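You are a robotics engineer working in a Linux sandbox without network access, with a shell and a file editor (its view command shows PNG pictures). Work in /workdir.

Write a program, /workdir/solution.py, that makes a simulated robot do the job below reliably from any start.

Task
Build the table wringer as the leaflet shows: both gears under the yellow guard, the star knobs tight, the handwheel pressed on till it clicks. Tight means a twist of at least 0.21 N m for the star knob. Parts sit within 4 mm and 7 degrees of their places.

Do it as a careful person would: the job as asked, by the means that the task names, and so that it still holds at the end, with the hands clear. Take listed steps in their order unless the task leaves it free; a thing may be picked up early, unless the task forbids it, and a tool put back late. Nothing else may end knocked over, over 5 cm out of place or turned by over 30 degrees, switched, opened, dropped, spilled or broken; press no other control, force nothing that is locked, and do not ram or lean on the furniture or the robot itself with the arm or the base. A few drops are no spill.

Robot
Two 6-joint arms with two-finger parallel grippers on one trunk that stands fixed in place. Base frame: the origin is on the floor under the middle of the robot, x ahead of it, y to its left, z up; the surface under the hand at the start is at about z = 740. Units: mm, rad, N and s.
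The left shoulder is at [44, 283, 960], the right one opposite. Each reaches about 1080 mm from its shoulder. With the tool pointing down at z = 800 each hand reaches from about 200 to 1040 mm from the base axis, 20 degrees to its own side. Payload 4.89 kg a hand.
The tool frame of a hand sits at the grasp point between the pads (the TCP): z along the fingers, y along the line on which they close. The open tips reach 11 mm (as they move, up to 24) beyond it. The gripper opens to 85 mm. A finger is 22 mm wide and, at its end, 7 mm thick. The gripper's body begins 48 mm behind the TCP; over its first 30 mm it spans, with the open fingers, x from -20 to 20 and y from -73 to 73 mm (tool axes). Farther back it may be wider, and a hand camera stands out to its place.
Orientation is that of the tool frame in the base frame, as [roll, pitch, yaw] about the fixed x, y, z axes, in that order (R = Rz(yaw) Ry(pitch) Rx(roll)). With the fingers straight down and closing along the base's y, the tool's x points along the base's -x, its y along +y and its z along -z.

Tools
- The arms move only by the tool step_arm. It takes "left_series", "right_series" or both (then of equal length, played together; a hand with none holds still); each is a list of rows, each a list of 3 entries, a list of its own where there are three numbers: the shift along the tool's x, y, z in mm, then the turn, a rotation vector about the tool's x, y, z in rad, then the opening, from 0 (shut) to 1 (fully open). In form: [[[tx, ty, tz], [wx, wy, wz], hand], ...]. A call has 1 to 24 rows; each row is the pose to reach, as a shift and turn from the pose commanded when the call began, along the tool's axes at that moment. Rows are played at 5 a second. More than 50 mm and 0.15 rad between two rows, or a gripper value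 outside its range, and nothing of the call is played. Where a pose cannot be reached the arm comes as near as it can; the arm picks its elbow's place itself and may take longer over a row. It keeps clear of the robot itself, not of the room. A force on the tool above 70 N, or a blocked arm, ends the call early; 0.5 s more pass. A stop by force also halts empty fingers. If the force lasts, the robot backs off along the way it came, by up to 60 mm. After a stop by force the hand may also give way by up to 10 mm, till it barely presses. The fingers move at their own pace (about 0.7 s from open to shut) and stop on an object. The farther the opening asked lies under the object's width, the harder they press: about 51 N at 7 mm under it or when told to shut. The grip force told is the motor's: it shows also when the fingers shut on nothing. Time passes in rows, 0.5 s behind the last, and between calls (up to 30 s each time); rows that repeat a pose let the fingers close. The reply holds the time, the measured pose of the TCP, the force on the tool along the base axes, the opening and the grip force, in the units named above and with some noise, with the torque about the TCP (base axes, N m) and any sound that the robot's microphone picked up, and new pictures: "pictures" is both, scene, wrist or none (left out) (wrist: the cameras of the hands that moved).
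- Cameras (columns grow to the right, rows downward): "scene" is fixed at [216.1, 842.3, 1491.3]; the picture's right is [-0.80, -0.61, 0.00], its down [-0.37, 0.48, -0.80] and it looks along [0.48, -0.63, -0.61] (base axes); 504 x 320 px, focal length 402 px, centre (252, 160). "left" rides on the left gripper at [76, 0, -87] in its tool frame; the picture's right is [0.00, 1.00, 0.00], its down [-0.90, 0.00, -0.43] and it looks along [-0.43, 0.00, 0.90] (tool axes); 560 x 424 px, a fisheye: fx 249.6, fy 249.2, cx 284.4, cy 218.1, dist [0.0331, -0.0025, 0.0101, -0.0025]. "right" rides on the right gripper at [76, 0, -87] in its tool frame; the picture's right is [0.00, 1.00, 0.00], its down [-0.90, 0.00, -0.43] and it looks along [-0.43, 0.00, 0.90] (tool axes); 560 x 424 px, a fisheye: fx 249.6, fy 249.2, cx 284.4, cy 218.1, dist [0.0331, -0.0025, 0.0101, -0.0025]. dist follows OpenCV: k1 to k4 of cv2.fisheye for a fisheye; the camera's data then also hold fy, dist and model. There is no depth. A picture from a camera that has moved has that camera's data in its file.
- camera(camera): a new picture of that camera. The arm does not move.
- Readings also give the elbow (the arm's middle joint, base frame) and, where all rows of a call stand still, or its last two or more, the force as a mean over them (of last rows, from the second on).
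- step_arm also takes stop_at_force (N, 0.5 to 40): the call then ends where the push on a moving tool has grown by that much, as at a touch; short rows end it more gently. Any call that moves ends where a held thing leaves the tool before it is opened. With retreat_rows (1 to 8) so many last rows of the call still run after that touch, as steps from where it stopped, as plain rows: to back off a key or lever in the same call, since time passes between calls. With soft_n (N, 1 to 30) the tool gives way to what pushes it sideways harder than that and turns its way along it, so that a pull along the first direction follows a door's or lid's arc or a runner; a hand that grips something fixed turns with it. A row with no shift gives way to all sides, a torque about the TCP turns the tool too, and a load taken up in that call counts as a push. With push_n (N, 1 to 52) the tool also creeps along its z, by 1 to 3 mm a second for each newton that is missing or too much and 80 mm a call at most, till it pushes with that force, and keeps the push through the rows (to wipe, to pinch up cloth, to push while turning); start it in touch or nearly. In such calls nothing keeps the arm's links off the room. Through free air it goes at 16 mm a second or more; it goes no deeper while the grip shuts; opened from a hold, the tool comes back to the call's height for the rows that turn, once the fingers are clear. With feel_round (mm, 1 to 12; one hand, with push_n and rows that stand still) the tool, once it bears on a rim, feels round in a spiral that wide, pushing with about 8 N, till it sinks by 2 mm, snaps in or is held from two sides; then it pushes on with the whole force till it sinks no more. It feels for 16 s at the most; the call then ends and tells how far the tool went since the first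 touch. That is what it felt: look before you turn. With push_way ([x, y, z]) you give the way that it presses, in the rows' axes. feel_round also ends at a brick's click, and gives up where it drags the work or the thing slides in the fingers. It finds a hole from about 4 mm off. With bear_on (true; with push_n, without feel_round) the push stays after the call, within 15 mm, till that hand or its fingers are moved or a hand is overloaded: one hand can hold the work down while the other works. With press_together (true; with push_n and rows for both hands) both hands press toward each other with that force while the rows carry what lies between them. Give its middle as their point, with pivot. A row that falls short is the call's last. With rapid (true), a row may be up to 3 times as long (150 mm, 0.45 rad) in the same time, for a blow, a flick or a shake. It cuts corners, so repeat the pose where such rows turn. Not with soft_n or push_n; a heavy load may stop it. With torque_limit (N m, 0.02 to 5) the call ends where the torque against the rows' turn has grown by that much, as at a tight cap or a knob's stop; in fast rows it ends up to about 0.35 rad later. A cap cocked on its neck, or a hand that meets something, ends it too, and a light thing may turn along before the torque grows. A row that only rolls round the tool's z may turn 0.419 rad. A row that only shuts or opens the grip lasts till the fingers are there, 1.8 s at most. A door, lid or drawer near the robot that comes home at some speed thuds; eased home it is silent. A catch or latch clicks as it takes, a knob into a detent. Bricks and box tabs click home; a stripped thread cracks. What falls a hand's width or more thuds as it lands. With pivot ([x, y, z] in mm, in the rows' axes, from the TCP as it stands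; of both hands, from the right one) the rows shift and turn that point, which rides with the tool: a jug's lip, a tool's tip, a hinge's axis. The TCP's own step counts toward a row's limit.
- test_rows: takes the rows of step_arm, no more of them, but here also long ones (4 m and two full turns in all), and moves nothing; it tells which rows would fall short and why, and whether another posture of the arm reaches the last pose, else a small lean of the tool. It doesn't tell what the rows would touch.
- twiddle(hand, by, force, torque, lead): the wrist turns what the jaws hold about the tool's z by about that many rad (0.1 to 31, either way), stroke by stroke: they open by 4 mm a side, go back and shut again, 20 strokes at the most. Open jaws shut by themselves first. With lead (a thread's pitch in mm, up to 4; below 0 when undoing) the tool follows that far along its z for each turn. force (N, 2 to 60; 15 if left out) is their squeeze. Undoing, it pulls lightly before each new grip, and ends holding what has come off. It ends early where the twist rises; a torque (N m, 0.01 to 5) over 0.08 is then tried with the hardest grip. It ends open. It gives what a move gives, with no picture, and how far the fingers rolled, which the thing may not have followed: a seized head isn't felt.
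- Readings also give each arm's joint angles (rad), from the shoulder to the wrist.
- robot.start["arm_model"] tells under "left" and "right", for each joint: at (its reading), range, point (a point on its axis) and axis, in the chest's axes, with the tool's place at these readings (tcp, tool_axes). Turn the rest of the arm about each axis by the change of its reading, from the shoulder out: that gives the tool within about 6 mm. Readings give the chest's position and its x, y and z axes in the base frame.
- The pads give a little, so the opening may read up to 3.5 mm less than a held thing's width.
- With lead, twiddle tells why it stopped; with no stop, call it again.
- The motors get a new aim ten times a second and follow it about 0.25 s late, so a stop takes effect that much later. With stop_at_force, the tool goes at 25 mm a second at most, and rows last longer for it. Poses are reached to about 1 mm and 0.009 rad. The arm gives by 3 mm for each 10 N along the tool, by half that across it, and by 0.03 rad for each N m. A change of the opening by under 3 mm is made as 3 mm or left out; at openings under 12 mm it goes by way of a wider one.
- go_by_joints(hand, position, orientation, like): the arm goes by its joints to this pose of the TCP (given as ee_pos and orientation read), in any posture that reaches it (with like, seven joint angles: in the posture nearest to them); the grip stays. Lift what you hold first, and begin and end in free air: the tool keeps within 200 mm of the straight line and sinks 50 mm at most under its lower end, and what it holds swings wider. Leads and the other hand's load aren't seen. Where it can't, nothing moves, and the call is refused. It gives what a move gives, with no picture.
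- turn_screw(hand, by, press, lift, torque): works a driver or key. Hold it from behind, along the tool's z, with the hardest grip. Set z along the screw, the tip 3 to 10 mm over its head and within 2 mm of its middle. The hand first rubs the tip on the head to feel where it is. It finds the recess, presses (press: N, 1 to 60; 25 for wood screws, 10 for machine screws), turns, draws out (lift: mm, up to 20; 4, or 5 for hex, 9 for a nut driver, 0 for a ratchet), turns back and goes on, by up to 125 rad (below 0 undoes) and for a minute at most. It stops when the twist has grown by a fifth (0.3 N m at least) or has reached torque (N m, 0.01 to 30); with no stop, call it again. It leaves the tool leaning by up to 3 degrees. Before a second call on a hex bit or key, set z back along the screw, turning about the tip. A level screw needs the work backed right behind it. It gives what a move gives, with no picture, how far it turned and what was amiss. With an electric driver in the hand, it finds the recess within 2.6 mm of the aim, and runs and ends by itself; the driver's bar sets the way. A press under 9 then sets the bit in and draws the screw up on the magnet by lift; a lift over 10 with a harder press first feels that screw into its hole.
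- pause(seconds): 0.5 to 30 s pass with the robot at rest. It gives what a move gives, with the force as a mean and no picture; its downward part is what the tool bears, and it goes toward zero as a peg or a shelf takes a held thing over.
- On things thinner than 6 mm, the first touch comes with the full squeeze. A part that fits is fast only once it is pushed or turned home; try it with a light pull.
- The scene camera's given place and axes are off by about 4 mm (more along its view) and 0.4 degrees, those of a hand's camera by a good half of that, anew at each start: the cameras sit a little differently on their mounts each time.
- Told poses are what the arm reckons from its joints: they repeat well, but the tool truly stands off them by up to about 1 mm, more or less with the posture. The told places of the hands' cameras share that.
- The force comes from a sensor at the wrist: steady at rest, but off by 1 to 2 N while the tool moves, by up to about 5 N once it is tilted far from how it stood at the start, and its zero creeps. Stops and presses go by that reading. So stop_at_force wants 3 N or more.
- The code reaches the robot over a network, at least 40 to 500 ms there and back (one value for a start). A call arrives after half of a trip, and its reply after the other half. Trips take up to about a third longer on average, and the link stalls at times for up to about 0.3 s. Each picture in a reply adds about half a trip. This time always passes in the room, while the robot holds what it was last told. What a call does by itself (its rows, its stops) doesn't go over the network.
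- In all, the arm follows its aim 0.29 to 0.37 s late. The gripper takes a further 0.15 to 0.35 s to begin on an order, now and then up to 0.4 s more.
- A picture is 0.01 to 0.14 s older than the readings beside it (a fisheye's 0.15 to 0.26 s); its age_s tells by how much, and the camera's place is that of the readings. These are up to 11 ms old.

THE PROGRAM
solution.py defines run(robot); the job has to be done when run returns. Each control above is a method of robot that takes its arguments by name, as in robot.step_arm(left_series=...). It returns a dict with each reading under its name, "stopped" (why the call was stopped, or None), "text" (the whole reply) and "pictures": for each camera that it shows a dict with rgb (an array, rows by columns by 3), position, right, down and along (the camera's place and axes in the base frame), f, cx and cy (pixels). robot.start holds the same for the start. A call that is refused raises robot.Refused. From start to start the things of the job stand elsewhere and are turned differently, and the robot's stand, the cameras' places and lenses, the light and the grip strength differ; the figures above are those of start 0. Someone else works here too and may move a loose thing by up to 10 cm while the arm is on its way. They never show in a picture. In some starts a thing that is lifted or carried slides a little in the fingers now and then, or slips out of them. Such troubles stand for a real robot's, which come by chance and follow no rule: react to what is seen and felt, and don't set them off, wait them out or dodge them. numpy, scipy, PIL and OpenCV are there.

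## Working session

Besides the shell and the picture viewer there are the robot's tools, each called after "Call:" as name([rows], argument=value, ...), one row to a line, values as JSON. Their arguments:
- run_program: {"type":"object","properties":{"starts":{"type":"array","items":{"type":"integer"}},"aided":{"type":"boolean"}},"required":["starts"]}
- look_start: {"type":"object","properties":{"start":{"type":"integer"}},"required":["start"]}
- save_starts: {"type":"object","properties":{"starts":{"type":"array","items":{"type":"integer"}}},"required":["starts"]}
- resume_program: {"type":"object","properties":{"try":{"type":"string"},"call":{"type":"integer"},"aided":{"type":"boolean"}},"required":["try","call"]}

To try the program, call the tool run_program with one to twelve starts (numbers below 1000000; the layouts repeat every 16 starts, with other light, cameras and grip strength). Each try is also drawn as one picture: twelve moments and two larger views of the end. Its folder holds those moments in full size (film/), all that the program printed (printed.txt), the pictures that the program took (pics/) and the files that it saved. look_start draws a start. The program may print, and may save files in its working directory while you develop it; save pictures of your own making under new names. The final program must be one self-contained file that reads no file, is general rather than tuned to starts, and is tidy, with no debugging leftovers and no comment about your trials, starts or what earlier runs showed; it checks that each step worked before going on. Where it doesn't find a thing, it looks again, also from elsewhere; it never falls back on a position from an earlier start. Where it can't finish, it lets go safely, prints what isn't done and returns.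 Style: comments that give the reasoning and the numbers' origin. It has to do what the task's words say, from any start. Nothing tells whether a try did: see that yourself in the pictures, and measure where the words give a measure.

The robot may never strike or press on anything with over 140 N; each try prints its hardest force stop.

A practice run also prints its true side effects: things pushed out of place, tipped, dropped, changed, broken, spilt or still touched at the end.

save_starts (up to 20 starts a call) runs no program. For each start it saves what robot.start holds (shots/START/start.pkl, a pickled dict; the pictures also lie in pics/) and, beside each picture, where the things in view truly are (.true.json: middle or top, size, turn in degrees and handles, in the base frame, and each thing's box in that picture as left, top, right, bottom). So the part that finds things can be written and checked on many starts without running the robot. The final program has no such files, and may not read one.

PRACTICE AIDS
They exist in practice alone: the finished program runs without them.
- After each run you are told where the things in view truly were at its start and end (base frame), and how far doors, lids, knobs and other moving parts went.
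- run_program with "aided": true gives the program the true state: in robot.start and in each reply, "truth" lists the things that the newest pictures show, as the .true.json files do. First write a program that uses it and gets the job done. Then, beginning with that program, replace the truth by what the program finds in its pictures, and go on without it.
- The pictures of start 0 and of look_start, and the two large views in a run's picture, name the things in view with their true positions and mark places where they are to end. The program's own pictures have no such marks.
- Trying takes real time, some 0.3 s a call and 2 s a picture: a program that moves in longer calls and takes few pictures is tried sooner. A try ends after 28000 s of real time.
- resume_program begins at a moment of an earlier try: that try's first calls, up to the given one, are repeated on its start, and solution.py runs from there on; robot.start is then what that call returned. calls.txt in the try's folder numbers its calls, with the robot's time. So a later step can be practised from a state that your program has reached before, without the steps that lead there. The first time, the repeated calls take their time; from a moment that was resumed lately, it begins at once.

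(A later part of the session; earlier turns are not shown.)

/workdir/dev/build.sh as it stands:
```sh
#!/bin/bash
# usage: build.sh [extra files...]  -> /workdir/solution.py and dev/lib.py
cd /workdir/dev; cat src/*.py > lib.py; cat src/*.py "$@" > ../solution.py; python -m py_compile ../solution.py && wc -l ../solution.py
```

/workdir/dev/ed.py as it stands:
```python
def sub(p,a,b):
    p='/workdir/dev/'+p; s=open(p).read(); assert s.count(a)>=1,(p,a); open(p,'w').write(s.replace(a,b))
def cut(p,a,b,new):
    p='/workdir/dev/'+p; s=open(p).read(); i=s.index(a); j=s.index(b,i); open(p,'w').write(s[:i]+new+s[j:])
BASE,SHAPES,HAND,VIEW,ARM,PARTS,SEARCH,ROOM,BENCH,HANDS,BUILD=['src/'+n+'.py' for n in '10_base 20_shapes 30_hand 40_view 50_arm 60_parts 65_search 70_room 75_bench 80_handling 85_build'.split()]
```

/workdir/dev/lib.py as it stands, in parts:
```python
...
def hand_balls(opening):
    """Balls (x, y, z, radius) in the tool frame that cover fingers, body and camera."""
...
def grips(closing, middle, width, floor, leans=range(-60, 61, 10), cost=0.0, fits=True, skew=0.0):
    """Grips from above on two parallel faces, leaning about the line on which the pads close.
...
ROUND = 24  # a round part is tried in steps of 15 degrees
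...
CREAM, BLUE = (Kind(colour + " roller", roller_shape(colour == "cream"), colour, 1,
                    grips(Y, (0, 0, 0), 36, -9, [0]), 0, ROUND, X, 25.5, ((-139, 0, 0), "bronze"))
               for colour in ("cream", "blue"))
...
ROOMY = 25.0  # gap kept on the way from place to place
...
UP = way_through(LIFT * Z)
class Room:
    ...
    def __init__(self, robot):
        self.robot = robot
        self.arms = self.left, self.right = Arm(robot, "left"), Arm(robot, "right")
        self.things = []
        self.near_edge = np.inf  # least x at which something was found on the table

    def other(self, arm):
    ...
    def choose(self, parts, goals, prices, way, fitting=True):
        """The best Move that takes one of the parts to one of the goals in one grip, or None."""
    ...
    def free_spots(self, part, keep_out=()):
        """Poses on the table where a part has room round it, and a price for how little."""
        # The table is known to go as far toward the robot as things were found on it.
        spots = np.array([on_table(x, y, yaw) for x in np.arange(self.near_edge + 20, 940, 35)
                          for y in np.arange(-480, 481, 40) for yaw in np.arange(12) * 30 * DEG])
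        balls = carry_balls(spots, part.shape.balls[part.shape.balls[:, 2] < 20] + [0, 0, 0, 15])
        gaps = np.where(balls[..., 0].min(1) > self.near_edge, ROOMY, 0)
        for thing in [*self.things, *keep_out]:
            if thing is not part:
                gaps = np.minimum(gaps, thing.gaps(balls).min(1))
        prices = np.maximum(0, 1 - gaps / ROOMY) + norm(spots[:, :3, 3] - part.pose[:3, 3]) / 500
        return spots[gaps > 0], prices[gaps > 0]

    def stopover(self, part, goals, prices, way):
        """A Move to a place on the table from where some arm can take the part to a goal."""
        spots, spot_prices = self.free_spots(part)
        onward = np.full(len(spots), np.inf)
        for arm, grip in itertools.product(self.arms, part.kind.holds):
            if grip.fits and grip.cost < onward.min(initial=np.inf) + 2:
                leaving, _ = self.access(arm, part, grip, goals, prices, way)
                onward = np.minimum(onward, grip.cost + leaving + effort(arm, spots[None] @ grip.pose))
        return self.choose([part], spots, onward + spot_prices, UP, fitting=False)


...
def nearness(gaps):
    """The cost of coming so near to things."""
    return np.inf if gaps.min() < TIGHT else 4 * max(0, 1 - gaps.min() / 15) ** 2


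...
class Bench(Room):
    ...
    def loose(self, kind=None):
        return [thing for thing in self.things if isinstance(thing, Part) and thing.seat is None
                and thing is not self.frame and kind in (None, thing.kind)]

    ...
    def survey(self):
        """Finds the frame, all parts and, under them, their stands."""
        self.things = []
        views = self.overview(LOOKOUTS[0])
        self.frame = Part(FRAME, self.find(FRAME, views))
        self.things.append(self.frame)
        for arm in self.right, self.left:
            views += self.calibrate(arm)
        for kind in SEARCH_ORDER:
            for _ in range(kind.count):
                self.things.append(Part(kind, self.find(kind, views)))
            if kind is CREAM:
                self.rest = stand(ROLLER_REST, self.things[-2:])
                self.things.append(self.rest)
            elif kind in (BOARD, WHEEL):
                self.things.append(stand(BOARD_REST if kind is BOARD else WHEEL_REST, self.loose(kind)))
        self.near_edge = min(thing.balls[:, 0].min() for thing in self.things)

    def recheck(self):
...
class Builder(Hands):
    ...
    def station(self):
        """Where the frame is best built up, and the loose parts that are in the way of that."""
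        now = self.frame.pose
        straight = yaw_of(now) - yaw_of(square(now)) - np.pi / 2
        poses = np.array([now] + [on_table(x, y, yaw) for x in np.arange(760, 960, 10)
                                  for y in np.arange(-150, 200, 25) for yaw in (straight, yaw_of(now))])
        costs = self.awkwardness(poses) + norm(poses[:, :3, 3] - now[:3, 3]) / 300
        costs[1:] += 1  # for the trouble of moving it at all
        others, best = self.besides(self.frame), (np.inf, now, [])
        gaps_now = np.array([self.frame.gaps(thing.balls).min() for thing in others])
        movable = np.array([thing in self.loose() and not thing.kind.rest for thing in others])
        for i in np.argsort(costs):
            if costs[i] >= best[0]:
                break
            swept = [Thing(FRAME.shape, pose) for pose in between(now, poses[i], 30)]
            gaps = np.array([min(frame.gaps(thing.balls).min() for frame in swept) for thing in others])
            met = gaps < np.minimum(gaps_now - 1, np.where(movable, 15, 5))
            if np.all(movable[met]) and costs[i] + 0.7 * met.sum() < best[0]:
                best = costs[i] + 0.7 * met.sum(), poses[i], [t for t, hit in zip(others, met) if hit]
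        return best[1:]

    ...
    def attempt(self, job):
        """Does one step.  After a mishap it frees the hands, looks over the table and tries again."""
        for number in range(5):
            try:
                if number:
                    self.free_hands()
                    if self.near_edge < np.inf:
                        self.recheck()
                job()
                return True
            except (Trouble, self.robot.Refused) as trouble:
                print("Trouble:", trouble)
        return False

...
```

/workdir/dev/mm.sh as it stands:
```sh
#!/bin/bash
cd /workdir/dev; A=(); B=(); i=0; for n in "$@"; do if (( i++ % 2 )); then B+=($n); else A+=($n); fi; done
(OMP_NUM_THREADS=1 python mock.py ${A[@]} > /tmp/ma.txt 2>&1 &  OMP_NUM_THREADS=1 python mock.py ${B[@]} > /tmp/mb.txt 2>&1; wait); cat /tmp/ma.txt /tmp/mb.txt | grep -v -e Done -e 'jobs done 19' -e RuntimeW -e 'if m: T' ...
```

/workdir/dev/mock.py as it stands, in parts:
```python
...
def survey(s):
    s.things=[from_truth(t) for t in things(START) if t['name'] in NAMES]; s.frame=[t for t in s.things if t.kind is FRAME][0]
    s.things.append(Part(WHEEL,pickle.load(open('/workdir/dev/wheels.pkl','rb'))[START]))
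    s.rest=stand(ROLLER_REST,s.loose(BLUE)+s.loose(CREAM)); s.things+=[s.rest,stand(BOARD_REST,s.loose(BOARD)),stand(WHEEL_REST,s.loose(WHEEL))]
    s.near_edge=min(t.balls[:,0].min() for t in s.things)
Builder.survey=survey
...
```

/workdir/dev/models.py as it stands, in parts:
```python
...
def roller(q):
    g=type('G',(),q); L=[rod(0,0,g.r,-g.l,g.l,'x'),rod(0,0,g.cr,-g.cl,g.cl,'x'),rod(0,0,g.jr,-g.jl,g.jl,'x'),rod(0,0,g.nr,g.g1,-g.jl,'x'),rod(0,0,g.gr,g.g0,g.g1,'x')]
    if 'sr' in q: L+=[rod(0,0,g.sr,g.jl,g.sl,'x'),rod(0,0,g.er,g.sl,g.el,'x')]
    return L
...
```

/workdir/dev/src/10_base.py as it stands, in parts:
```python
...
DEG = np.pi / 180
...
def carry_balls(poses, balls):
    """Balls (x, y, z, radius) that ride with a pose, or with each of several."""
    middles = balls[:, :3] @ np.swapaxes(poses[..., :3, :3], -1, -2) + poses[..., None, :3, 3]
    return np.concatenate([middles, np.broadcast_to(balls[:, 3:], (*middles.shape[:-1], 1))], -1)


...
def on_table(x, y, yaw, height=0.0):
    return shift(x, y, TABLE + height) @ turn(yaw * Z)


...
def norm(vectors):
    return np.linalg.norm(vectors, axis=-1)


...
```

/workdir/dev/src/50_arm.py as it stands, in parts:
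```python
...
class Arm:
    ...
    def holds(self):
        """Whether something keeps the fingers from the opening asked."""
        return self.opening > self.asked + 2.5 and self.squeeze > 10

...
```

```bash
cd /workdir/dev; python - <<'E'
from ed import *
sub(ROOM,"        self.near_edge = np.inf  # least x at which something was found on the table\n","        self.area = None  # least and greatest x and y at which things were found on the table\n")
cut(ROOM,"        # The table is known to go as far","        prices = np.maximum(0, 1 - gaps","""        # The table is known to be there, and clear, only among the things found on it.
        (near, right), (far, left) = self.area
        spots = np.array([on_table(x, y, yaw) for x in np.arange(near + 15, far, 30)
                          for y in np.arange(right + 15, left, 30) for yaw in np.arange(12) * 30 * DEG])
        balls = carry_balls(spots, part.shape.balls[part.shape.balls[:, 2] < 20] + [0, 0, 0, 5])
        gaps = ROOMY * np.all((balls[..., :2] > self.area[0]) & (balls[..., :2] < self.area[1]), (1, 2))
        for thing in [*self.things, *keep_out]:
            if thing is not part:
                gaps[gaps > 0] = np.minimum(gaps[gaps > 0], thing.gaps(balls[gaps > 0]).min(1))
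""")
sub(ROOM,"prices = np.maximum(0, 1 - gaps / ROOMY) +","prices = 2 * (1 - gaps / ROOMY) +")
sub(BENCH,"        self.near_edge = min(thing.balls[:, 0].min() for thing in self.things)\n","""        places = np.vstack([thing.balls[:, :2] for thing in self.things])
        self.area = places.min(0), np.minimum(places.max(0), [1030, np.inf])  # the leaflet stands behind
""")
sub(BUILD,"if self.near_edge < np.inf:","if self.area:")
sub('mock.py',"s.near_edge=min(t.balls[:,0].min() for t in s.things)","p=np.vstack([t.balls[:,:2] for t in s.things]); s.area=p.min(0),np.minimum(p.max(0),[1030,np.inf])")
sub(PARTS,"grips(Y, (0, 0, 0), 36, -9, [0]), 0, ROUND, X,","[grip for x in (0, -25, 25) for grip in grips(Y, (x, 0, 0), 36, -9, [0], abs(x) / 20)],\n                    0, 2 * ROUND, X,")
sub(BUILD,"""            if np.all(movable[met]) and costs[i] + 0.7 * met.sum() < best[0]:
                best = costs[i] + 0.7 * met.sum(), poses[i], [t for t, hit in zip(others, met) if hit]
""","""            cost = costs[i] + met.sum() + min(3, nearness(swept[-1].gaps(at_rollers)))
            if np.all(movable[met]) and cost < best[0]:
                best = cost, poses[i], list(itertools.compress(others, met))
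""")
sub(BUILD,"        for i in np.argsort(costs):\n            if costs[i] >= best[0]:","""        at_rollers = carry_balls(np.array([roller.pose @ CREAM.holds[0].pose for roller in self.loose(CREAM) + self.loose(BLUE)]),
                                 hand_balls(round(CREAM.holds[0].opening)))  # room for the hand that takes them
        for i in np.argsort(costs):
            if costs[i] >= best[0]:""")
E
./build.sh dbg.py;  ./mm.sh $(seq 0 15)
```

```text
1933 ../solution.py
0  STATION [873.4, 24.2, -100.0] -> [830.0, 25.0, -90.0] clear [] 32s t=486.0
     bron:l4.0/50d20 bron:l4.0/20d66 drip:l2.0/10 crea:l0.1/7 blue:l0.0/8 blac:l1.1/10 blac:r1.1/10 spri:l1.6/10 spri:l2.0/20 guar:l1.2/30 top :l0.9/10 knob:l1.8/0 knob:r1.8/0 boar:r2.7/10 boar:r2.7/10 hand:r1.6/50
2  STATION [861.3, -60.1, 85.0] -> [850.0, 50.0, 90.0] clear [] 42s t=528.6
     bron:l4.4/30d66 bron:l4.2/0d66 drip:l2.6/10 crea:l0.2/22 blue:l0.1/8 blac:r1.1/10 blac:r1.9/30 spri:r1.8/0 spri:l1.6/10 guar:r1.1/30 top :l0.8/10 knob:l2.4/20 knob:l1.8/0 boar:r4.6/10 boar:r2.7/10 hand:r2.2/50
4  STATION [892.7, 16.2, -99.0] -> [860.0, 50.0, -90.0] clear [] 30s t=488.6
     bron:l4.0/10d66 bron:l4.1/20d66 drip:l2.7/10 crea:l0.1/7 blue:l0.1/8 blac:r2.0/40 blac:r1.1/10 spri:l1.6/10 spri:r2.0/20 guar:l0.8/20 top :l0.9/20 knob:l1.9/0 knob:l2.6/20 boar:r3.5/10 boar:r2.7/10 hand:r1.6/50
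6  STATION [931.4, -8.6, -77.0] -> [860.0, 75.0, -90.0] clear ['guard'] 28s t=516.8
     guar:l0.2/10 bron:l4.0/10d66 bron:l4.3/20d66 drip:l2.0/10 crea:l0.1/7 blue:l0.0/8 blac:r2.2/40 blac:r1.1/10 spri:l1.6/10 spri:l2.4/20 guar:l0.8/20 top :l0.8/10 knob:l1.8/0 knob:l2.3/20 boar:r3.5/10 boar:r2.5/10 hand:r1.6/50
   TROUBLE no grip brings a drip pan to its place
Not done: drip pan call 54
jobs done 4 of 19
8  STATION [961.3, -139.9, -85.0] -> [910.0, 25.0, -90.0] clear ['star knob'] 13s t=116.2
     knob:l1.4/20 bron:l4.1/10d66 bron:l5.2/20d-36 bron:r4.1/20d66
10  STATION [882.1, -91.7, -78.0] -> [830.0, 0.0, -90.0] clear [] 34s t=511.6
     bron:l4.0/10d66 bron:l4.7/30d66 drip:l2.0/10 crea:l0.1/7 blue:l0.1/8 blac:r1.3/20 blac:r1.7/30 spri:l1.6/10 spri:r2.0/20 guar:l1.4/10 guar:l0.8/20 top :l0.8/10 knob:l1.8/0 knob:l2.8/20 boar:r2.4/10 boar:r2.4/10 hand:r1.6/50
12  STATION [890.8, -124.9, -83.0] -> [860.0, 0.0, -83.0] clear ['bronze block'] 33s t=527.6
     bron:l1.8/20d-36 bron:l4.0/10d66 bron:l4.4/30d66 drip:l2.8/10 crea:l0.2/15 blue:r0.3/8 blac:l1.1/10 blac:r1.1/10 spri:l1.6/10 spri:r2.0/20 guar:l3.0/50 top :l0.8/20 knob:l1.9/10 knob:r1.8/0 boar:r3.3/10 boar:r2.4/10 hand:r1.6/50
14  STATION [865.9, -50.1, 98.0] -> [840.0, -25.0, 90.0] clear [] 44s t=568.4
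     bron:l4.3/30d66 bron:l4.2/10d66 drip:l2.0/10 crea:r0.2/8 blue:r0.3/8 blac:r1.1/10 blac:r1.8/20 spri:r1.7/0 spri:l1.6/10 guar:l1.0/0 guar:r0.8/20 top :l0.9/20 knob:r1.9/10 knob:l1.9/10 boar:r2.6/10 boar:r2.4/10 hand:r2.1/50
1  STATION [948.6, 72.1, -84.0] -> [920.0, 25.0, -90.0] clear [] 44s t=550.2
     bron:l4.0/50d20 bron:l4.0/50d20 drip:l5.0/20 drip:l3.7/30 crea:l0.2/22 blue:l0.5/23 blac:r2.6/50 blac:r1.4/20 spri:l1.7/10 spri:l3.3/30 guar:l2.1/20 top :l1.8/40 knob:l2.9/20 knob:l3.2/20 knob:r2.3/10 boar:r6.4/20 boar:r2.7/30 hand:r1.6/50
3  STATION [918.6, -8.3, -107.0] -> [850.0, 0.0, -90.0] clear [] 35s t=516.8
     bron:r4.0/50d20 bron:r4.2/0d66 drip:l3.2/20 drip:l2.4/20 crea:l0.1/15 blue:l0.2/7 blac:r1.7/30 blac:r1.4/10 spri:l1.6/10 spri:l2.4/20 guar:l0.9/10 top :l0.9/20 knob:l1.9/10 knob:l3.4/30 boar:r4.2/10 boar:r3.0/10 hand:r1.6/50
5  STATION [986.7, -80.8, -99.0] -> [910.0, 50.0, -90.0] clear ['black block', 'bronze block', 'drip pan', 'spring', 'spring'] 39s t=622.0
     blac:r0.2/10 bron:l1.9/20d-36 drip:l2.4/20 spri:l1.2/20 spri:l1.3/20 bron:l4.0/50d20 bron:l4.3/30d66 drip:l6.6/20 drip:l2.6/20 crea:l0.1/23 blue:l0.3/15 blac:l1.3/20 blac:r1.6/20 spri:l1.6/10 spri:r2.0/20 guar:l1.4/20 top :l1.4/30 knob:l2.4/20 knob:r3.4/30 boar:r6.6/10 boar:r2.4/10 hand:r1.6/50
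7  STATION [867.8, -40.0, 87.0] -> [860.0, 25.0, 90.0] clear [] 46s t=563.4
     bron:l4.0/50d20 bron:l4.0/10d66 drip:l2.0/10 crea:l0.2/15 blue:l0.7/8 blac:r1.1/10 blac:l1.2/10 spri:r1.8/0 spri:l1.6/10 guar:l2.5/30 guar:r0.8/20 top :l0.9/20 knob:r2.9/30 knob:l1.9/10 boar:r3.5/10 boar:r2.7/10 hand:r2.1/50
9  STATION [854.0, -122.0, -94.0] -> [840.0, -50.0, -90.0] clear ['bronze block'] 38s t=522.4
     bron:l1.6/20d-36 bron:l4.0/50d20 bron:l4.3/30d66 drip:l2.3/10 crea:l0.1/15 blue:r0.0/8 blac:r1.2/20 blac:r1.1/10 spri:l1.6/10 spri:r2.6/30 guar:l0.8/20 top :l0.9/20 knob:l1.9/10 knob:r1.8/0 boar:r2.6/10 boar:r2.4/20 hand:r1.6/50
11  STATION [903.4, 67.4, -104.0] -> [870.0, 75.0, -90.0] clear [] 27s t=504.4
     bron:l4.0/50d20 bron:l4.0/50d20 drip:l1.9/10 crea:l0.1/7 blue:l0.3/7 blac:l1.1/10 blac:r1.1/10 spri:l1.6/10 spri:l2.0/20 guar:l1.9/30 guar:l0.8/20 top :l0.9/20 knob:l1.9/10 knob:l2.4/20 boar:r3.5/10 boar:r2.4/10 hand:r1.6/50
13  STATION [851.8, -39.0, -87.0] -> [820.0, 0.0, -90.0] clear [] 36s t=519.0
     bron:l4.0/10d66 bron:r7.0/40d-36 bron:r4.2/0d66 drip:l2.4/0 crea:l0.2/7 blue:r0.0/7 blac:r1.2/20 blac:r1.1/10 spri:l1.6/10 spri:r1.6/0 guar:l0.8/20 top :l0.8/10 knob:l1.8/0 knob:r2.3/20 boar:r2.4/10 boar:r2.4/10 hand:r1.6/50
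15  STATION [847.7, -3.0, -91.0] -> [847.7, -3.0, -91.0] clear [] 37s t=528.4
     bron:l4.5/20d66 bron:l9.0/42d-36 bron:r4.1/20d66 drip:l2.0/10 crea:l0.1/15 blue:r0.1/15 blac:l1.2/20 blac:r1.2/20 spri:l1.6/10 spri:l2.3/20 guar:l1.9/20 guar:l1.1/10 top :l0.9/20 knob:l1.9/10 knob:l3.3/30 boar:r2.7/10 boar:r2.6/10 hand:r1.6/50
```

```bash
cd /workdir/dev; python - <<'E'
from ed import *
sub(ROOM,"for yaw in np.arange(12) * 30 * DEG])","for yaw in np.arange(24) * 15 * DEG])")
sub(BENCH,"[1030, np.inf]","[1060, np.inf]"); sub('mock.py',"[1030,","[1060,")
E
./build.sh dbg.py;  ./mm.sh 8 5 12 13
```

```text
1933 ../solution.py
8  STATION [961.3, -139.9, -85.0] -> [910.0, 25.0, -90.0] clear ['star knob'] 42s t=576.8
     knob:l1.4/20 bron:l4.1/10d66 bron:l5.2/20d-36 bron:r4.1/20d66 drip:l6.7/10 drip:l3.9/30 crea:l0.1/23 blue:l0.5/15 blac:r2.3/40 blac:r1.2/20 spri:l1.6/10 spri:l2.9/30 guar:l1.4/20 top :l1.6/30 knob:l2.6/20 knob:r3.0/30 boar:r6.0/10 boar:r2.4/10 hand:r1.6/50
   TROUBLE no grip brings a bronze block to its place
Not done: bronze block call 60
jobs done 3 of 19
12  STATION [890.8, -124.9, -83.0] -> [860.0, 0.0, -83.0] clear ['bronze block'] 12s t=108.8
     bron:l1.8/20d-36 bron:l4.0/10d66 bron:l5.0/20d-36 bron:l5.0/20d-36 bron:l5.0/20d-36
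5  STATION [986.7, -80.8, -99.0] -> [910.0, 50.0, -90.0] clear ['black block', 'bronze block', 'drip pan', 'spring', 'spring'] 43s t=617.0
     blac:r0.2/10 bron:l1.9/20d-36 drip:l2.4/20 spri:l1.2/20 spri:l1.3/20 bron:l4.0/50d20 bron:l4.3/30d66 drip:l5.9/10 drip:l2.6/20 crea:l0.1/23 blue:l0.3/15 blac:l1.3/20 blac:r1.6/20 spri:l1.6/10 spri:r2.0/20 guar:l1.4/20 top :l1.4/30 knob:l2.4/20 knob:r3.4/30 boar:r6.6/10 boar:r2.4/10 hand:r1.6/50
13  STATION [851.8, -39.0, -87.0] -> [820.0, 0.0, -90.0] clear [] 37s t=519.8
     bron:l4.0/10d66 bron:r6.9/40d-36 bron:r4.3/10d66 drip:l2.4/0 crea:l0.2/7 blue:r0.0/7 blac:r1.2/20 blac:r1.1/10 spri:l1.6/10 spri:r1.6/0 guar:l0.8/20 top :l0.8/10 knob:l1.8/0 knob:r2.3/20 boar:r2.4/10 boar:r2.4/10 hand:r1.6/50
```

```bash
cd /workdir/dev; python - <<'E'
from ed import *
sub(ROOM,"""        return self.choose([part], spots, onward + spot_prices, UP, fitting=False)
""","""        for _ in range(8):  # so far only the reach was weighed, not the room for the next grip
            move = self.choose([part], spots, onward + spot_prices, UP, fitting=False)
            if not move:
                break
            now, part.pose = part.pose, move.goal
            suits, part.pose = self.choose([part], goals, prices, way), now
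            if suits:
                return move
            onward[norm(spots[:, :3, 3] - move.goal[:3, 3]) < 35] = np.inf
        return None
""")
E
./build.sh dbg.py;  ./mm.sh 12 9
```

```text
1942 ../solution.py
12  STATION [890.8, -124.9, -83.0] -> [860.0, 0.0, -83.0] clear ['bronze block'] 38s t=547.2
     bron:l1.8/20d-36 bron:l4.0/10d66 bron:l5.4/20d-36 bron:l4.0/50d20 drip:l2.8/10 crea:l0.2/15 blue:r0.3/8 blac:l1.1/10 blac:r1.1/10 spri:l1.6/10 spri:r2.0/20 guar:l3.0/50 top :l0.8/20 knob:l1.9/10 knob:r1.8/0 boar:r3.3/10 boar:r2.4/10 hand:r1.6/50
9  STATION [854.0, -122.0, -94.0] -> [840.0, -50.0, -90.0] clear ['bronze block'] 42s t=548.2
     bron:l1.6/20d-36 bron:l4.0/50d20 bron:l5.0/20d-36 bron:r4.0/50d20 drip:l2.3/10 crea:l0.1/15 blue:r0.0/8 blac:r1.2/20 blac:r1.1/10 spri:l1.6/10 spri:r2.6/30 guar:l0.8/20 top :l0.9/20 knob:l1.9/10 knob:r1.8/0 boar:r2.6/10 boar:r2.4/20 hand:r1.6/50
```

Call:
run_program(starts=[13,0,2,5], aided=true)

```text
start 13: the program ran to its end; ended at 1246 s after 573 calls; force stops 0; side effects: none; picture: runs/025_start13/film.png
truly, at the start (base frame, mm): wringer frame middle [851.0, -24.0, 827.0], turned -87.0 degrees; drip pan middle [938.0, 333.0, 748.0], turned -14.0 degrees; bronze bearing block middle [829.0, 245.0, 750.0], turned 141.0 degrees; black pressure block middle [784.0, -543.0, 754.0], turned -157.0 degrees; red spring middle [687.0, 231.0, 750.0], turned -79.0 degrees; bronze bearing block middle [1015.0, -16.0, 750.0], turned -122.0 degrees; black pressure block middle [723.0, -444.0, 754.0], turned 1.0 degrees; red spring middle [619.0, 224.0, 750.0], turned -4.0 degrees; cream roller middle [695.0, -7.0, 766.0], turned -1.0 degrees; blue roller middle [632.0, 7.0, 766.0], turned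 -1.0 degrees; feed board middle [937.0, -295.0, 756.0], turned 3.0 degrees; feed board middle [941.0, -385.0, 756.0], turned 3.0 degrees; yellow gear guard middle [972.0, 160.0, 784.0], turned -6.0 degrees; top bar middle [828.0, 489.0, 746.0], turned -161.0 degrees; star knob middle [769.0, 209.0, 749.0], turned 135.0 degrees; star knob middle [641.0, 531.0, 749.0], turned 71.0 degrees
truly, at the end (base frame, mm): wringer frame middle [824.0, 8.0, 827.0], turned -94.0 degrees; drip pan middle [824.0, -6.0, 762.0], turned -94.0 degrees; bronze bearing block middle [830.0, 108.0, 786.0], turned 86.0 degrees; black pressure block middle [830.0, 108.0, 863.0], turned -94.0 degrees; bronze bearing block middle [816.0, -123.0, 786.0], turned -94.0 degrees; cream roller middle [824.0, -9.0, 804.0], turned -4.0 degrees; blue roller middle [823.0, 4.0, 840.0], turned -4.0 degrees; feed board middle [884.0, -12.0, 827.0], turned 85.0 degrees; feed board middle [941.0, -385.0, 756.0], turned 3.0 degrees; yellow gear guard middle [833.0, 134.0, 822.0], turned -94.0 degrees; top bar middle [823.0, -7.0, 896.0], turned 87.0 degrees; star knob middle [794.0, -121.0, 911.0], turned 160.0 degrees; star knob middle [852.0, 106.0, 911.0], turned 64.0 degrees; red handwheel middle [699.0, -280.0, 793.0], turned 179.0 degrees; wheel stand middle [697.0, -267.0, 752.0], turned -91.0 degrees
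Trouble: no free way for the left arm
Trouble: the fingers missed the bronze block
Trouble: the feed board fell from between the hands
Trouble: no feed board was found
Trouble: no feed board was found
Trouble: no feed board was found
Trouble: no feed board was found
Not done: far feed board call 572
jobs done 15 of 19

start 0: the program ran to its end; ended at 798 s after 389 calls; force stops 0; side effects: none; picture: runs/025_start0/film.png
truly, at the start (base frame, mm): wringer frame middle [876.0, 39.0, 827.0], turned -100.0 degrees; drip pan middle [845.0, 375.0, 748.0], turned 0.0 degrees; bronze bearing block middle [936.0, 238.0, 750.0], turned -153.0 degrees; black pressure block middle [608.0, -162.0, 754.0], turned -177.0 degrees; red spring middle [883.0, 270.0, 750.0], turned 54.0 degrees; bronze bearing block middle [650.0, 353.0, 750.0], turned -89.0 degrees; black pressure block middle [654.0, -281.0, 754.0], turned -84.0 degrees; red spring middle [682.0, 399.0, 750.0], turned 148.0 degrees; cream roller middle [701.0, 6.0, 766.0], turned 1.0 degrees; blue roller middle [637.0, 19.0, 766.0], turned 1.0 degrees; feed board middle [885.0, -272.0, 756.0], turned 13.0 degrees; feed board middle [906.0, -360.0, 756.0], turned 13.0 degrees; yellow gear guard middle [1034.0, 342.0, 784.0], turned -46.0 degrees; top bar middle [814.0, 554.0, 746.0], turned 109.0 degrees; star knob middle [648.0, 205.0, 749.0], turned -12.0 degrees; star knob middle [814.0, 261.0, 749.0], turned 115.0 degrees
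truly, at the end (base frame, mm): wringer frame middle [839.0, 30.0, 827.0], turned -92.0 degrees; drip pan middle [840.0, 15.0, 762.0], turned 88.0 degrees; bronze bearing block middle [834.0, -100.0, 786.0], turned -92.0 degrees; black pressure block middle [844.0, 130.0, 863.0], turned -93.0 degrees; red spring middle [832.0, -101.0, 878.0], turned 61.0 degrees; bronze bearing block middle [843.0, 130.0, 786.0], turned -92.0 degrees; black pressure block middle [833.0, -100.0, 863.0], turned -92.0 degrees; red spring middle [843.0, 129.0, 878.0], turned 138.0 degrees; cream roller middle [839.0, 12.0, 804.0], turned -2.0 degrees; blue roller middle [839.0, 27.0, 840.0], turned -2.0 degrees; feed board middle [885.0, -272.0, 756.0], turned 13.0 degrees; feed board middle [906.0, -360.0, 756.0], turned 13.0 degrees; yellow gear guard middle [866.0, 235.0, 766.0], turned -36.0 degrees; top bar middle [814.0, 554.0, 746.0], turned 109.0 degrees; star knob middle [648.0, 205.0, 749.0], turned -12.0 degrees; star knob middle [815.0, 261.0, 749.0], turned 115.0 degrees
Trouble: the guard does not go in
Trouble: no guard was found
Trouble: no guard was found
Trouble: no guard was found
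Trouble: no guard was found
Not done: guard call 388
jobs done 11 of 19

start 2: the program ran to its end; ended at 1064 s after 492 calls; force stops 0; side effects: none; picture: runs/025_start2/film.png
truly, at the start (base frame, mm): wringer frame middle [860.0, -75.0, 827.0], turned 85.0 degrees; drip pan middle [969.0, 273.0, 748.0], turned 159.0 degrees; bronze bearing block middle [775.0, 238.0, 750.0], turned 34.0 degrees; black pressure block middle [810.0, -477.0, 754.0], turned -162.0 degrees; red spring middle [648.0, 188.0, 750.0], turned -172.0 degrees; bronze bearing block middle [1042.0, 161.0, 750.0], turned -121.0 degrees; black pressure block middle [749.0, -344.0, 754.0], turned -146.0 degrees; red spring middle [725.0, 234.0, 750.0], turned -38.0 degrees; cream roller middle [717.0, -6.0, 766.0], turned 5.0 degrees; blue roller middle [652.0, 1.0, 766.0], turned 5.0 degrees; feed board middle [896.0, -314.0, 756.0], turned -3.0 degrees; feed board middle [892.0, -404.0, 756.0], turned -3.0 degrees; yellow gear guard middle [712.0, 309.0, 784.0], turned 24.0 degrees; top bar middle [935.0, 474.0, 746.0], turned 0.0 degrees; star knob middle [800.0, 310.0, 749.0], turned 77.0 degrees; star knob middle [655.0, 384.0, 749.0], turned -43.0 degrees
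truly, at the end (base frame, mm): wringer frame middle [846.0, 8.0, 827.0], turned 79.0 degrees; drip pan middle [848.0, 22.0, 762.0], turned 78.0 degrees; bronze bearing block middle [871.0, 136.0, 786.0], turned 79.0 degrees; black pressure block middle [871.0, 135.0, 863.0], turned -101.0 degrees; bronze bearing block middle [826.0, -89.0, 786.0], turned -101.0 degrees; black pressure block middle [826.0, -90.0, 864.0], turned -101.0 degrees; cream roller middle [849.0, 26.0, 804.0], turned 169.0 degrees; blue roller middle [847.0, 12.0, 840.0], turned -11.0 degrees; feed board middle [739.0, 37.0, 757.0], turned 80.0 degrees; yellow gear guard middle [821.0, -116.0, 822.0], turned 79.0 degrees; top bar middle [849.0, 22.0, 896.0], turned -101.0 degrees; star knob middle [892.0, 131.0, 911.0], turned 91.0 degrees; star knob middle [805.0, -86.0, 911.0], turned -61.0 degrees; red handwheel middle [683.0, -230.0, 793.0], turned 176.0 degrees; wheel stand middle [682.0, -217.0, 752.0], turned -94.0 degrees
Trouble: the frame is not where it was
Trouble: the cream roller did not come up with the hand
Trouble: the feed board fell from between the hands
Trouble: no grip brings a feed board to its place
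Trouble: no grip brings a feed board to its place
Trouble: no grip brings a feed board to its place
Trouble: no grip brings a feed board to its place
Not done: near feed board call 491
jobs done 16 of 19

start 5: the program ran to its end; ended at 344 s after 148 calls; force stops 0; side effects: none; picture: runs/025_start5/film.png
truly, at the start (base frame, mm): wringer frame middle [989.0, -66.0, 827.0], turned -99.0 degrees; drip pan middle [969.0, 232.0, 748.0], turned 18.0 degrees; bronze bearing block middle [850.0, -30.0, 750.0], turned 38.0 degrees; black pressure block middle [846.0, -152.0, 754.0], turned 94.0 degrees; red spring middle [862.0, 120.0, 750.0], turned -12.0 degrees; bronze bearing block middle [725.0, 402.0, 750.0], turned 169.0 degrees; black pressure block middle [733.0, -419.0, 754.0], turned 34.0 degrees; red spring middle [957.0, 124.0, 750.0], turned -35.0 degrees; cream roller middle [765.0, -4.0, 766.0], turned -11.0 degrees; blue roller middle [704.0, 21.0, 766.0], turned -11.0 degrees; feed board middle [957.0, -347.0, 756.0], turned -9.0 degrees; feed board middle [943.0, -436.0, 756.0], turned -9.0 degrees; yellow gear guard middle [804.0, 453.0, 784.0], turned 109.0 degrees; top bar middle [915.0, 360.0, 746.0], turned -4.0 degrees; star knob middle [693.0, 214.0, 749.0], turned 23.0 degrees; star knob middle [668.0, 408.0, 749.0], turned -34.0 degrees
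truly, at the end (base frame, mm): wringer frame middle [989.0, -66.0, 827.0], turned -99.0 degrees; drip pan middle [969.0, 232.0, 748.0], turned 18.0 degrees; bronze bearing block middle [854.0, -244.0, 750.0], turned 75.0 degrees; black pressure block middle [795.0, -184.0, 754.0], turned 105.0 degrees; red spring middle [761.0, 207.0, 750.0], turned 0.0 degrees; bronze bearing block middle [725.0, 402.0, 750.0], turned 169.0 degrees; black pressure block middle [733.0, -419.0, 754.0], turned 34.0 degrees; red spring middle [766.0, 267.0, 750.0], turned 5.0 degrees; cream roller middle [765.0, -4.0, 766.0], turned -11.0 degrees; blue roller middle [704.0, 21.0, 766.0], turned -11.0 degrees; feed board middle [957.0, -347.0, 756.0], turned -9.0 degrees; feed board middle [943.0, -436.0, 756.0], turned -9.0 degrees; yellow gear guard middle [804.0, 453.0, 784.0], turned 109.0 degrees; top bar middle [915.0, 360.0, 746.0], turned -4.0 degrees; star knob middle [693.0, 214.0, 749.0], turned 23.0 degrees; star knob middle [668.0, 408.0, 749.0], turned -34.0 degrees
Trouble: a drip pan is in the frame's way
Trouble: a drip pan is in the frame's way
Trouble: a drip pan is in the frame's way
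Trouble: a drip pan is in the frame's way
Trouble: a drip pan is in the frame's way
Not done: placing the frame call 147
jobs done 1 of 19
```

```bash
cd /workdir; grep -v -E '^  [0-9]+ t=' runs/025_start13/trace.txt | grep -v -e FOUND -e 'FIT calibrate' | cut -c1-170 | head -150
```

```text
JOB 0 finding the parts call 0 t 0 cpu 0
JOB 1 placing the frame call 64 t 150.6 cpu 41
 STATION [851.5, -39.0, 740.4, 0.1, 0.1, -86.9] -> [820.0, 0.0, 740.0, 0.0, 0.0, -90.0] clear []
TROUBLE no free way for the left arm
 STATION [851.1, -38.6, 740.5, 0.1, 0.1, -86.9] -> [820.0, 0.0, 740.0, 0.0, 0.0, -90.0] clear []
 FIT sight_frame frame [77, 78] 0.63 d=[0.2, 0.2, -0.7, -0.0, -0.0, 0.1]
 FIT sight_frame frame [84, 85] 0.61 d=[6.9, 2.8, -0.3, 0.0, -0.0, -3.7]
JOB 2 bronze block call 85 t 203.0 cpu 48
 MOVE bronze block left cost 4.0 from [828.6, 244.6, 739.9, 0.0, -0.0, 139.0] to [830.1, 107.9, 841.7, -0.0, 0.0, 86.3] leans 10 10 skew 0
 FIT take bronze block [88] 0.72 d=[0.1, -0.5, -0.1, 0.0, -0.0, 1.5]
TROUBLE the fingers missed the bronze block
 MOVE bronze block left cost 4.0 from [885.8, 232.0, 740.1, 0.0, -0.0, 141.8] to [830.2, 108.0, 842.1, 0.0, 0.0, 86.3] leans 10 10 skew 0
 FIT take bronze block [106] 0.74 d=[-0.4, 0.7, -0.1, -0.0, -0.0, 1.8]
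 FIT sight_load bronze block [112] 0.63 d=[0.4, -0.8, 0.1, -0.5, -0.0, -0.1]
 FIT sight_frame frame [112] 0.67 d=[0.4, 0.9, -0.5, -0.0, 0.0, 0.0]
 SLIDE bronze block True [-0.6, -1.0, -1.4, -0.2, 0.0, 0.2]
 FIT check_seat bronze block [118] 0.64 d=[0.6, 0.6, 0.6, -0.0, 0.0, 0.1]
 TRUTH bronze bearing block [-0.37 -0.97  0.4 ] tilt 0
JOB 3 bronze block call 118 t 274.4 cpu 53
 MOVE bronze block right cost 7.3 from [1013.3, -14.9, 740.1, -0.0, 0.0, 58.2] to [811.7, -208.0, 740.0, -0.0, -0.0, 120.0] leans 50 50 skew 0
 FIT take bronze block [122] 0.71 d=[-1.8, -2.8, -0.0, 0.0, -0.0, -0.7]
 FIT sight_load bronze block [128] 0.91 d=[1.6, -0.7, -0.7, -0.0, 0.5, -0.0]
 MOVE bronze block right cost 4.2 from [812.0, -207.2, 740.0, 0.0, 0.0, 120.0] to [816.2, -122.0, 841.5, 0.1, 0.0, 86.3] leans 0 0 skew 0
 FIT take bronze block [134] 0.80 d=[1.4, 1.3, -0.1, -0.0, -0.0, 0.9]
 FIT sight_load bronze block [140] 0.81 d=[0.3, -0.7, -0.6, -0.5, -0.0, -0.1]
 FIT sight_frame frame [140] 0.67 d=[0.2, -0.3, -0.3, -0.0, -0.0, 0.5]
 SLIDE bronze block True [0.5, 0.5, -1.7, 0.0, -0.3, -0.3]
 FIT check_seat bronze block [146] 0.65 d=[0.6, 0.8, 0.4, -0.0, -0.0, -0.2]
 TRUTH bronze bearing block [-0.16 -0.76  0.71] tilt 0
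JOB 4 drip pan call 146 t 330.2 cpu 58
 MOVE drip pan left cost 3.1 from [937.1, 333.0, 737.5, -0.0, -0.0, 166.2] to [823.2, -7.4, 753.3, 0.0, 0.0, 86.8] leans 0 0 skew 0
 FIT take drip pan [149] 0.57 d=[-1.6, -1.6, 0.1, 0.0, -0.0, 0.8]
 FIT sight_load drip pan [156] 0.67 d=[0.0, -0.0, -0.4, 0.0, -0.0, -0.2]
 FIT sight_frame frame [156] 0.69 d=[-0.3, 0.6, 0.2, -0.0, 0.0, -0.6]
 SLIDE drip pan True [-0.2, -0.3, -1.5, 0.0, 0.2, 0.2]
 FIT check_seat drip pan [162] 0.51 d=[0.9, -0.9, 2.6, 0.2, -0.4, 0.1]
 TRUTH drip pan [-1.2   0.02  0.5 ] tilt 0
JOB 5 cream roller call 162 t 366.1 cpu 62
 MOVE cream roller left cost 0.1 from [695.6, -5.4, 765.6, 0.0, -0.0, -90.3] to [823.9, -7.2, 804.5, 17.2, -18.3, -92.5] leans 15 7 skew 0
 FIT take cream roller [164] 0.81 d=[0.9, -0.1, 0.2, 0.0, 0.0, -0.1]
 FIT sight_load cream roller [170] 0.83 d=[0.5, 0.4, 0.9, 0.0, 0.2, -0.3]
 FIT sight_frame frame [170] 0.72 d=[0.2, -0.8, 0.9, -0.0, 0.0, 0.0]
 SLIDE cream roller True [1.1, 0.3, -0.3, 2.4, -5.3, 1.4]
 FIT check_seat cream roller [181] 0.77 d=[1.1, 0.9, 0.2, 0.1, 0.4, -0.1]
 TRUTH cream roller [-0.97  0.92 -1.37] tilt 90
JOB 6 blue roller call 181 t 410.0 cpu 62
 MOVE blue roller right cost 0.0 from [631.6, -4.2, 764.6, 0.0, -0.0, -90.4] to [823.2, -7.4, 841.4, 5.7, -6.1, -93.7] leans 0 7 skew 0
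 FIT take blue roller [184] 0.81 d=[-0.5, -0.7, 0.0, 0.0, -0.0, 0.1]
 FIT sight_load blue roller [190] 0.90 d=[0.1, -0.5, 0.7, -0.0, -0.4, 0.0]
 FIT sight_frame frame [190] 0.76 d=[-0.0, -0.4, -0.4, 0.0, -0.0, 0.2]
 SLIDE blue roller True [-0.7, -0.4, -1.9, 0.7, 7.3, -0.7]
 FIT check_seat blue roller [197] 0.86 d=[-0.3, -0.3, -1.1, -0.0, -0.7, -0.3]
 TRUTH blue roller [ 0.11  0.47 -0.98] tilt 90
JOB 7 black block call 197 t 445.7 cpu 63
 MOVE black block right cost 1.3 from [784.6, -542.4, 739.7, -0.0, 0.0, 23.2] to [830.1, 107.4, 854.0, 0.1, 0.0, 86.4] leans 20 20 skew 0
 FIT take black block [200] 0.74 d=[-0.7, -0.1, -0.0, -0.0, 0.0, 0.5]
 FIT sight_load black block [207] 0.58 d=[0.1, -0.7, 0.6, -0.3, 0.0, 0.1]
 FIT sight_frame frame [207] 0.65 d=[-0.0, 0.4, -0.4, -0.0, 0.0, 0.5]
 SLIDE black block True [0.3, -1.4, -1.2, -0.1, -0.1, -0.3]
 FIT check_seat black block [213] 0.89 d=[0.9, -1.1, -0.3, -0.0, -0.0, 0.0]
 TRUTH black pressure block [-0.55  0.45  0.11] tilt 1
JOB 8 black block call 213 t 477.4 cpu 64
 MOVE black block right cost 1.1 from [724.0, -443.5, 739.7, 0.0, 0.0, 1.8] to [816.9, -122.2, 853.6, 0.1, 0.0, 86.9] leans 10 10 skew 0
 FIT take black block [215] 0.79 d=[-0.6, -0.8, 0.1, 0.0, 0.0, -0.2]
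 FIT sight_load black block [221] 0.59 d=[0.2, -0.3, 0.3, -0.5, -0.0, 0.0]
 FIT sight_frame frame [221] 0.72 d=[-0.3, -0.9, -0.1, -0.0, -0.0, -0.6]
 SLIDE black block True [-0.2, -0.8, -1.3, -0.4, 0.1, 0.2]
 FIT check_seat black block [227] 0.84 d=[-0.3, -1.2, -0.6, -0.0, 0.1, 0.1]
 TRUTH black pressure block [0.26 0.04 0.23] tilt 0
JOB 9 spring call 227 t 503.0 cpu 65
 MOVE spring left cost 1.6 from [687.7, 230.1, 739.8, 0.0, 0.0, 4.1] to [829.8, 107.8, 868.5, 0.0, 0.1, 11.3] leans 10 10 skew 0
 FIT take spring [230] 0.82 d=[-0.7, -0.0, -0.0, 0.0, -0.0, -0.0]
 FIT sight_load spring [236] 0.43 d=[-0.6, 0.1, -0.8, -0.0, -0.1, -0.0]
 FIT sight_frame frame [236] 0.61 d=[0.1, 0.5, -0.1, -0.0, 0.0, 0.2]
 SLIDE spring True [1.7, -0.2, -0.0, -0.1, -0.6, -0.2]
 FIT check_seat spring [242] 0.90 d=[-1.7, 0.5, 1.0, 0.0, -0.1, 0.0]
 TRUTH red spring [-0.37 -1.07  0.82] tilt 3
JOB 10 spring call 242 t 533.6 cpu 71
 MOVE spring right cost 1.7 from [620.0, 223.3, 739.8, 0.0, 0.0, 1.1] to [815.9, -122.0, 868.3, -0.0, 0.1, -48.5] leans 0 0 skew 0
 FIT take spring [246] 0.87 d=[-1.6, -0.6, -0.0, 0.0, -0.0, 0.1]
 FIT sight_load spring [252] 0.38 d=[0.0, 0.0, -0.1, 0.2, -0.2, 0.0]
 FIT sight_frame frame [252] 0.72 d=[-1.0, -0.7, 0.9, -0.0, -0.0, -0.1]
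 SLIDE spring True [0.9, 0.4, 1.0, 0.1, -0.1, 0.2]
 FIT check_seat spring [258] 0.88 d=[0.3, -0.3, 0.4, 0.1, -0.0, 0.0]
 TRUTH red spring [0.97 0.9  0.03] tilt 1
JOB 11 guard call 258 t 567.1 cpu 74
 MOVE guard left cost 0.8 from [970.6, 160.2, 740.4, -0.0, 0.0, -8.6] to [831.0, 134.6, 778.3, -0.1, 0.1, -93.6] leans 20 20 skew 0
 FIT take guard [261] 0.64 d=[1.6, -0.6, -0.1, 0.0, 0.0, 2.5]
 FIT sight_load guard [267] 0.83 d=[-0.3, 0.5, -0.1, 0.1, -0.1, 0.0]
 FIT sight_frame frame [267] 0.71 d=[1.1, 2.0, 0.2, 0.0, 0.0, -0.2]
 SLIDE guard True [-0.1, 0.5, -0.2, 0.4, 0.0, 0.1]
 FIT check_seat guard [273] 1.00 d=[0.0, -0.3, -0.5, 0.2, -0.2, 0.1]
 TRUTH yellow gear guard [-0.71 -0.68 -0.96] tilt 0
JOB 12 top bar call 273 t 597.2 cpu 74
 MOVE top bar left cost 0.8 from [828.6, 488.5, 740.5, 0.0, -0.0, 18.9] to [824.3, -7.5, 890.4, -0.1, 0.1, -93.9] leans 10 10 skew 0
 FIT take top bar [275] 0.95 d=[-0.7, -0.1, 0.3, -0.0, -0.0, -0.1]
 FIT sight_load top bar [282] 0.88 d=[0.5, -0.0, -0.2, -0.0, -0.2, 0.2]
 FIT sight_frame frame [282] 0.70 d=[0.1, -0.9, -0.3, -0.0, 0.0, 0.1]
 SLIDE top bar True [-0.0, -0.2, 0.3, 0.0, 0.1, 0.2]
 FIT check_seat top bar [288] 0.80 d=[-1.4, -0.0, 1.1, 0.1, 0.2, 0.1]
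 TRUTH top bar [-0.45 -0.46 -0.13] tilt 0
JOB 13 star knob call 288 t 626.2 cpu 76
 MOVE star knob left cost 1.9 from [642.7, 530.4, 739.7, 0.0, 0.0, 12.0] to [852.3, 105.9, 902.1, 0.1, 0.1, 26.3] leans 0 0 skew 0
 FIT take star knob [290] 0.57 d=[-2.1, 0.6, -0.1, -0.0, -0.0, -0.9]
 FIT sight_load star knob [296] 0.76 d=[0.8, 0.1, -0.3, 0.0, 0.3, -0.0]
 FIT sight_frame frame [296] 0.72 d=[-0.4, 0.5, -0.4, -0.0, 0.0, 0.1]
 SLIDE star knob True [-0.1, -0.1, -0.0, 0.1, 0.0, 0.4]
 FIT check_seat star knob [354] 0.29 d=[0.9, 1.4, 0.2, -0.0, 0.0, -0.0]
 TRUTH star knob [ 0.34 -0.67 -0.06] tilt 0
JOB 14 star knob call 354 t 797.1 cpu 78
 MOVE star knob right cost 2.3 from [769.3, 209.5, 739.7, 0.0, -0.0, 16.0] to [795.4, -120.5, 901.7, 0.1, 0.1, 56.4] leans 20 20 skew 0
 FIT take star knob [358] 0.70 d=[-0.8, -0.1, -0.1, 0.0, 0.0, 0.2]
 FIT sight_load star knob [364] 0.60 d=[0.2, 0.2, -0.3, -0.0, 0.2, 0.0]
 FIT sight_frame frame [364] 0.61 d=[0.2, -0.8, 0.0, 0.0, -0.0, -0.1]
 SLIDE star knob True [-0.4, 0.1, 0.5, -0.1, -0.1, 0.2]
 FIT check_seat star knob [412] 0.32 d=[-1.1, 0.8, -0.3, 0.1, 0.0, -0.1]
 TRUTH star knob [ 0.42 -0.41 -0.08] tilt 0
JOB 15 far feed board call 412 t 947.2 cpu 81
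 MOVE feed board right cost 2.6 from [936.7, -293.9, 751.7, -0.0, 0.0, 3.0] to [663.5, -5.0, 753.5, 0.0, -0.0, 89.7] leans 10 10 skew 0
 FIT take feed board [414] 0.99 d=[0.3, -0.7, -0.3, -0.0, 0.0, 0.1]
 FIT sight_load feed board [421] 0.93 d=[-0.8, -0.1, -0.2, -0.0, -0.1, 0.0]
 FIT fit_board feed board [428, 429] 0.89 d=[-0.4, -0.1, 0.5, -0.0, -0.0, 0.2]
 FIT sight feed board [434] 0.83 d=[1.3, 0.8, 0.2, 0.5, 0.1, 0.5]
 FIT sight feed board [435] 0.97 d=[1.5, 0.4, 0.3, 1.0, 0.8, 0.8]
 FIT sight feed board [437] 0.81 d=[1.2, -0.2, -0.9, 0.2, 0.1, -0.0]
 FIT sight feed board [438] 0.90 d=[0.1, -0.4, -0.4, 0.2, 0.1, 0.3]
 FIT sight feed board [440] 0.66 d=[0.1, -0.2, 0.1, -0.8, 0.0, -0.0]
 FIT sight feed board [441] 1.00 d=[-0.0, 0.2, 0.3, -0.4, 0.2, -0.1]
 FIT sight_frame frame [440] 0.71 d=[0.0, 0.7, -0.7, 0.1, -0.0, 0.0]
 FIT sight_frame frame [441] 0.60 d=[0.2, 0.4, -0.3, 0.0, 0.0, -0.4]
TROUBLE the feed board fell from between the hands
TROUBLE no feed board was found
TROUBLE no feed board was found
TROUBLE no feed board was found
TROUBLE no feed board was found
```

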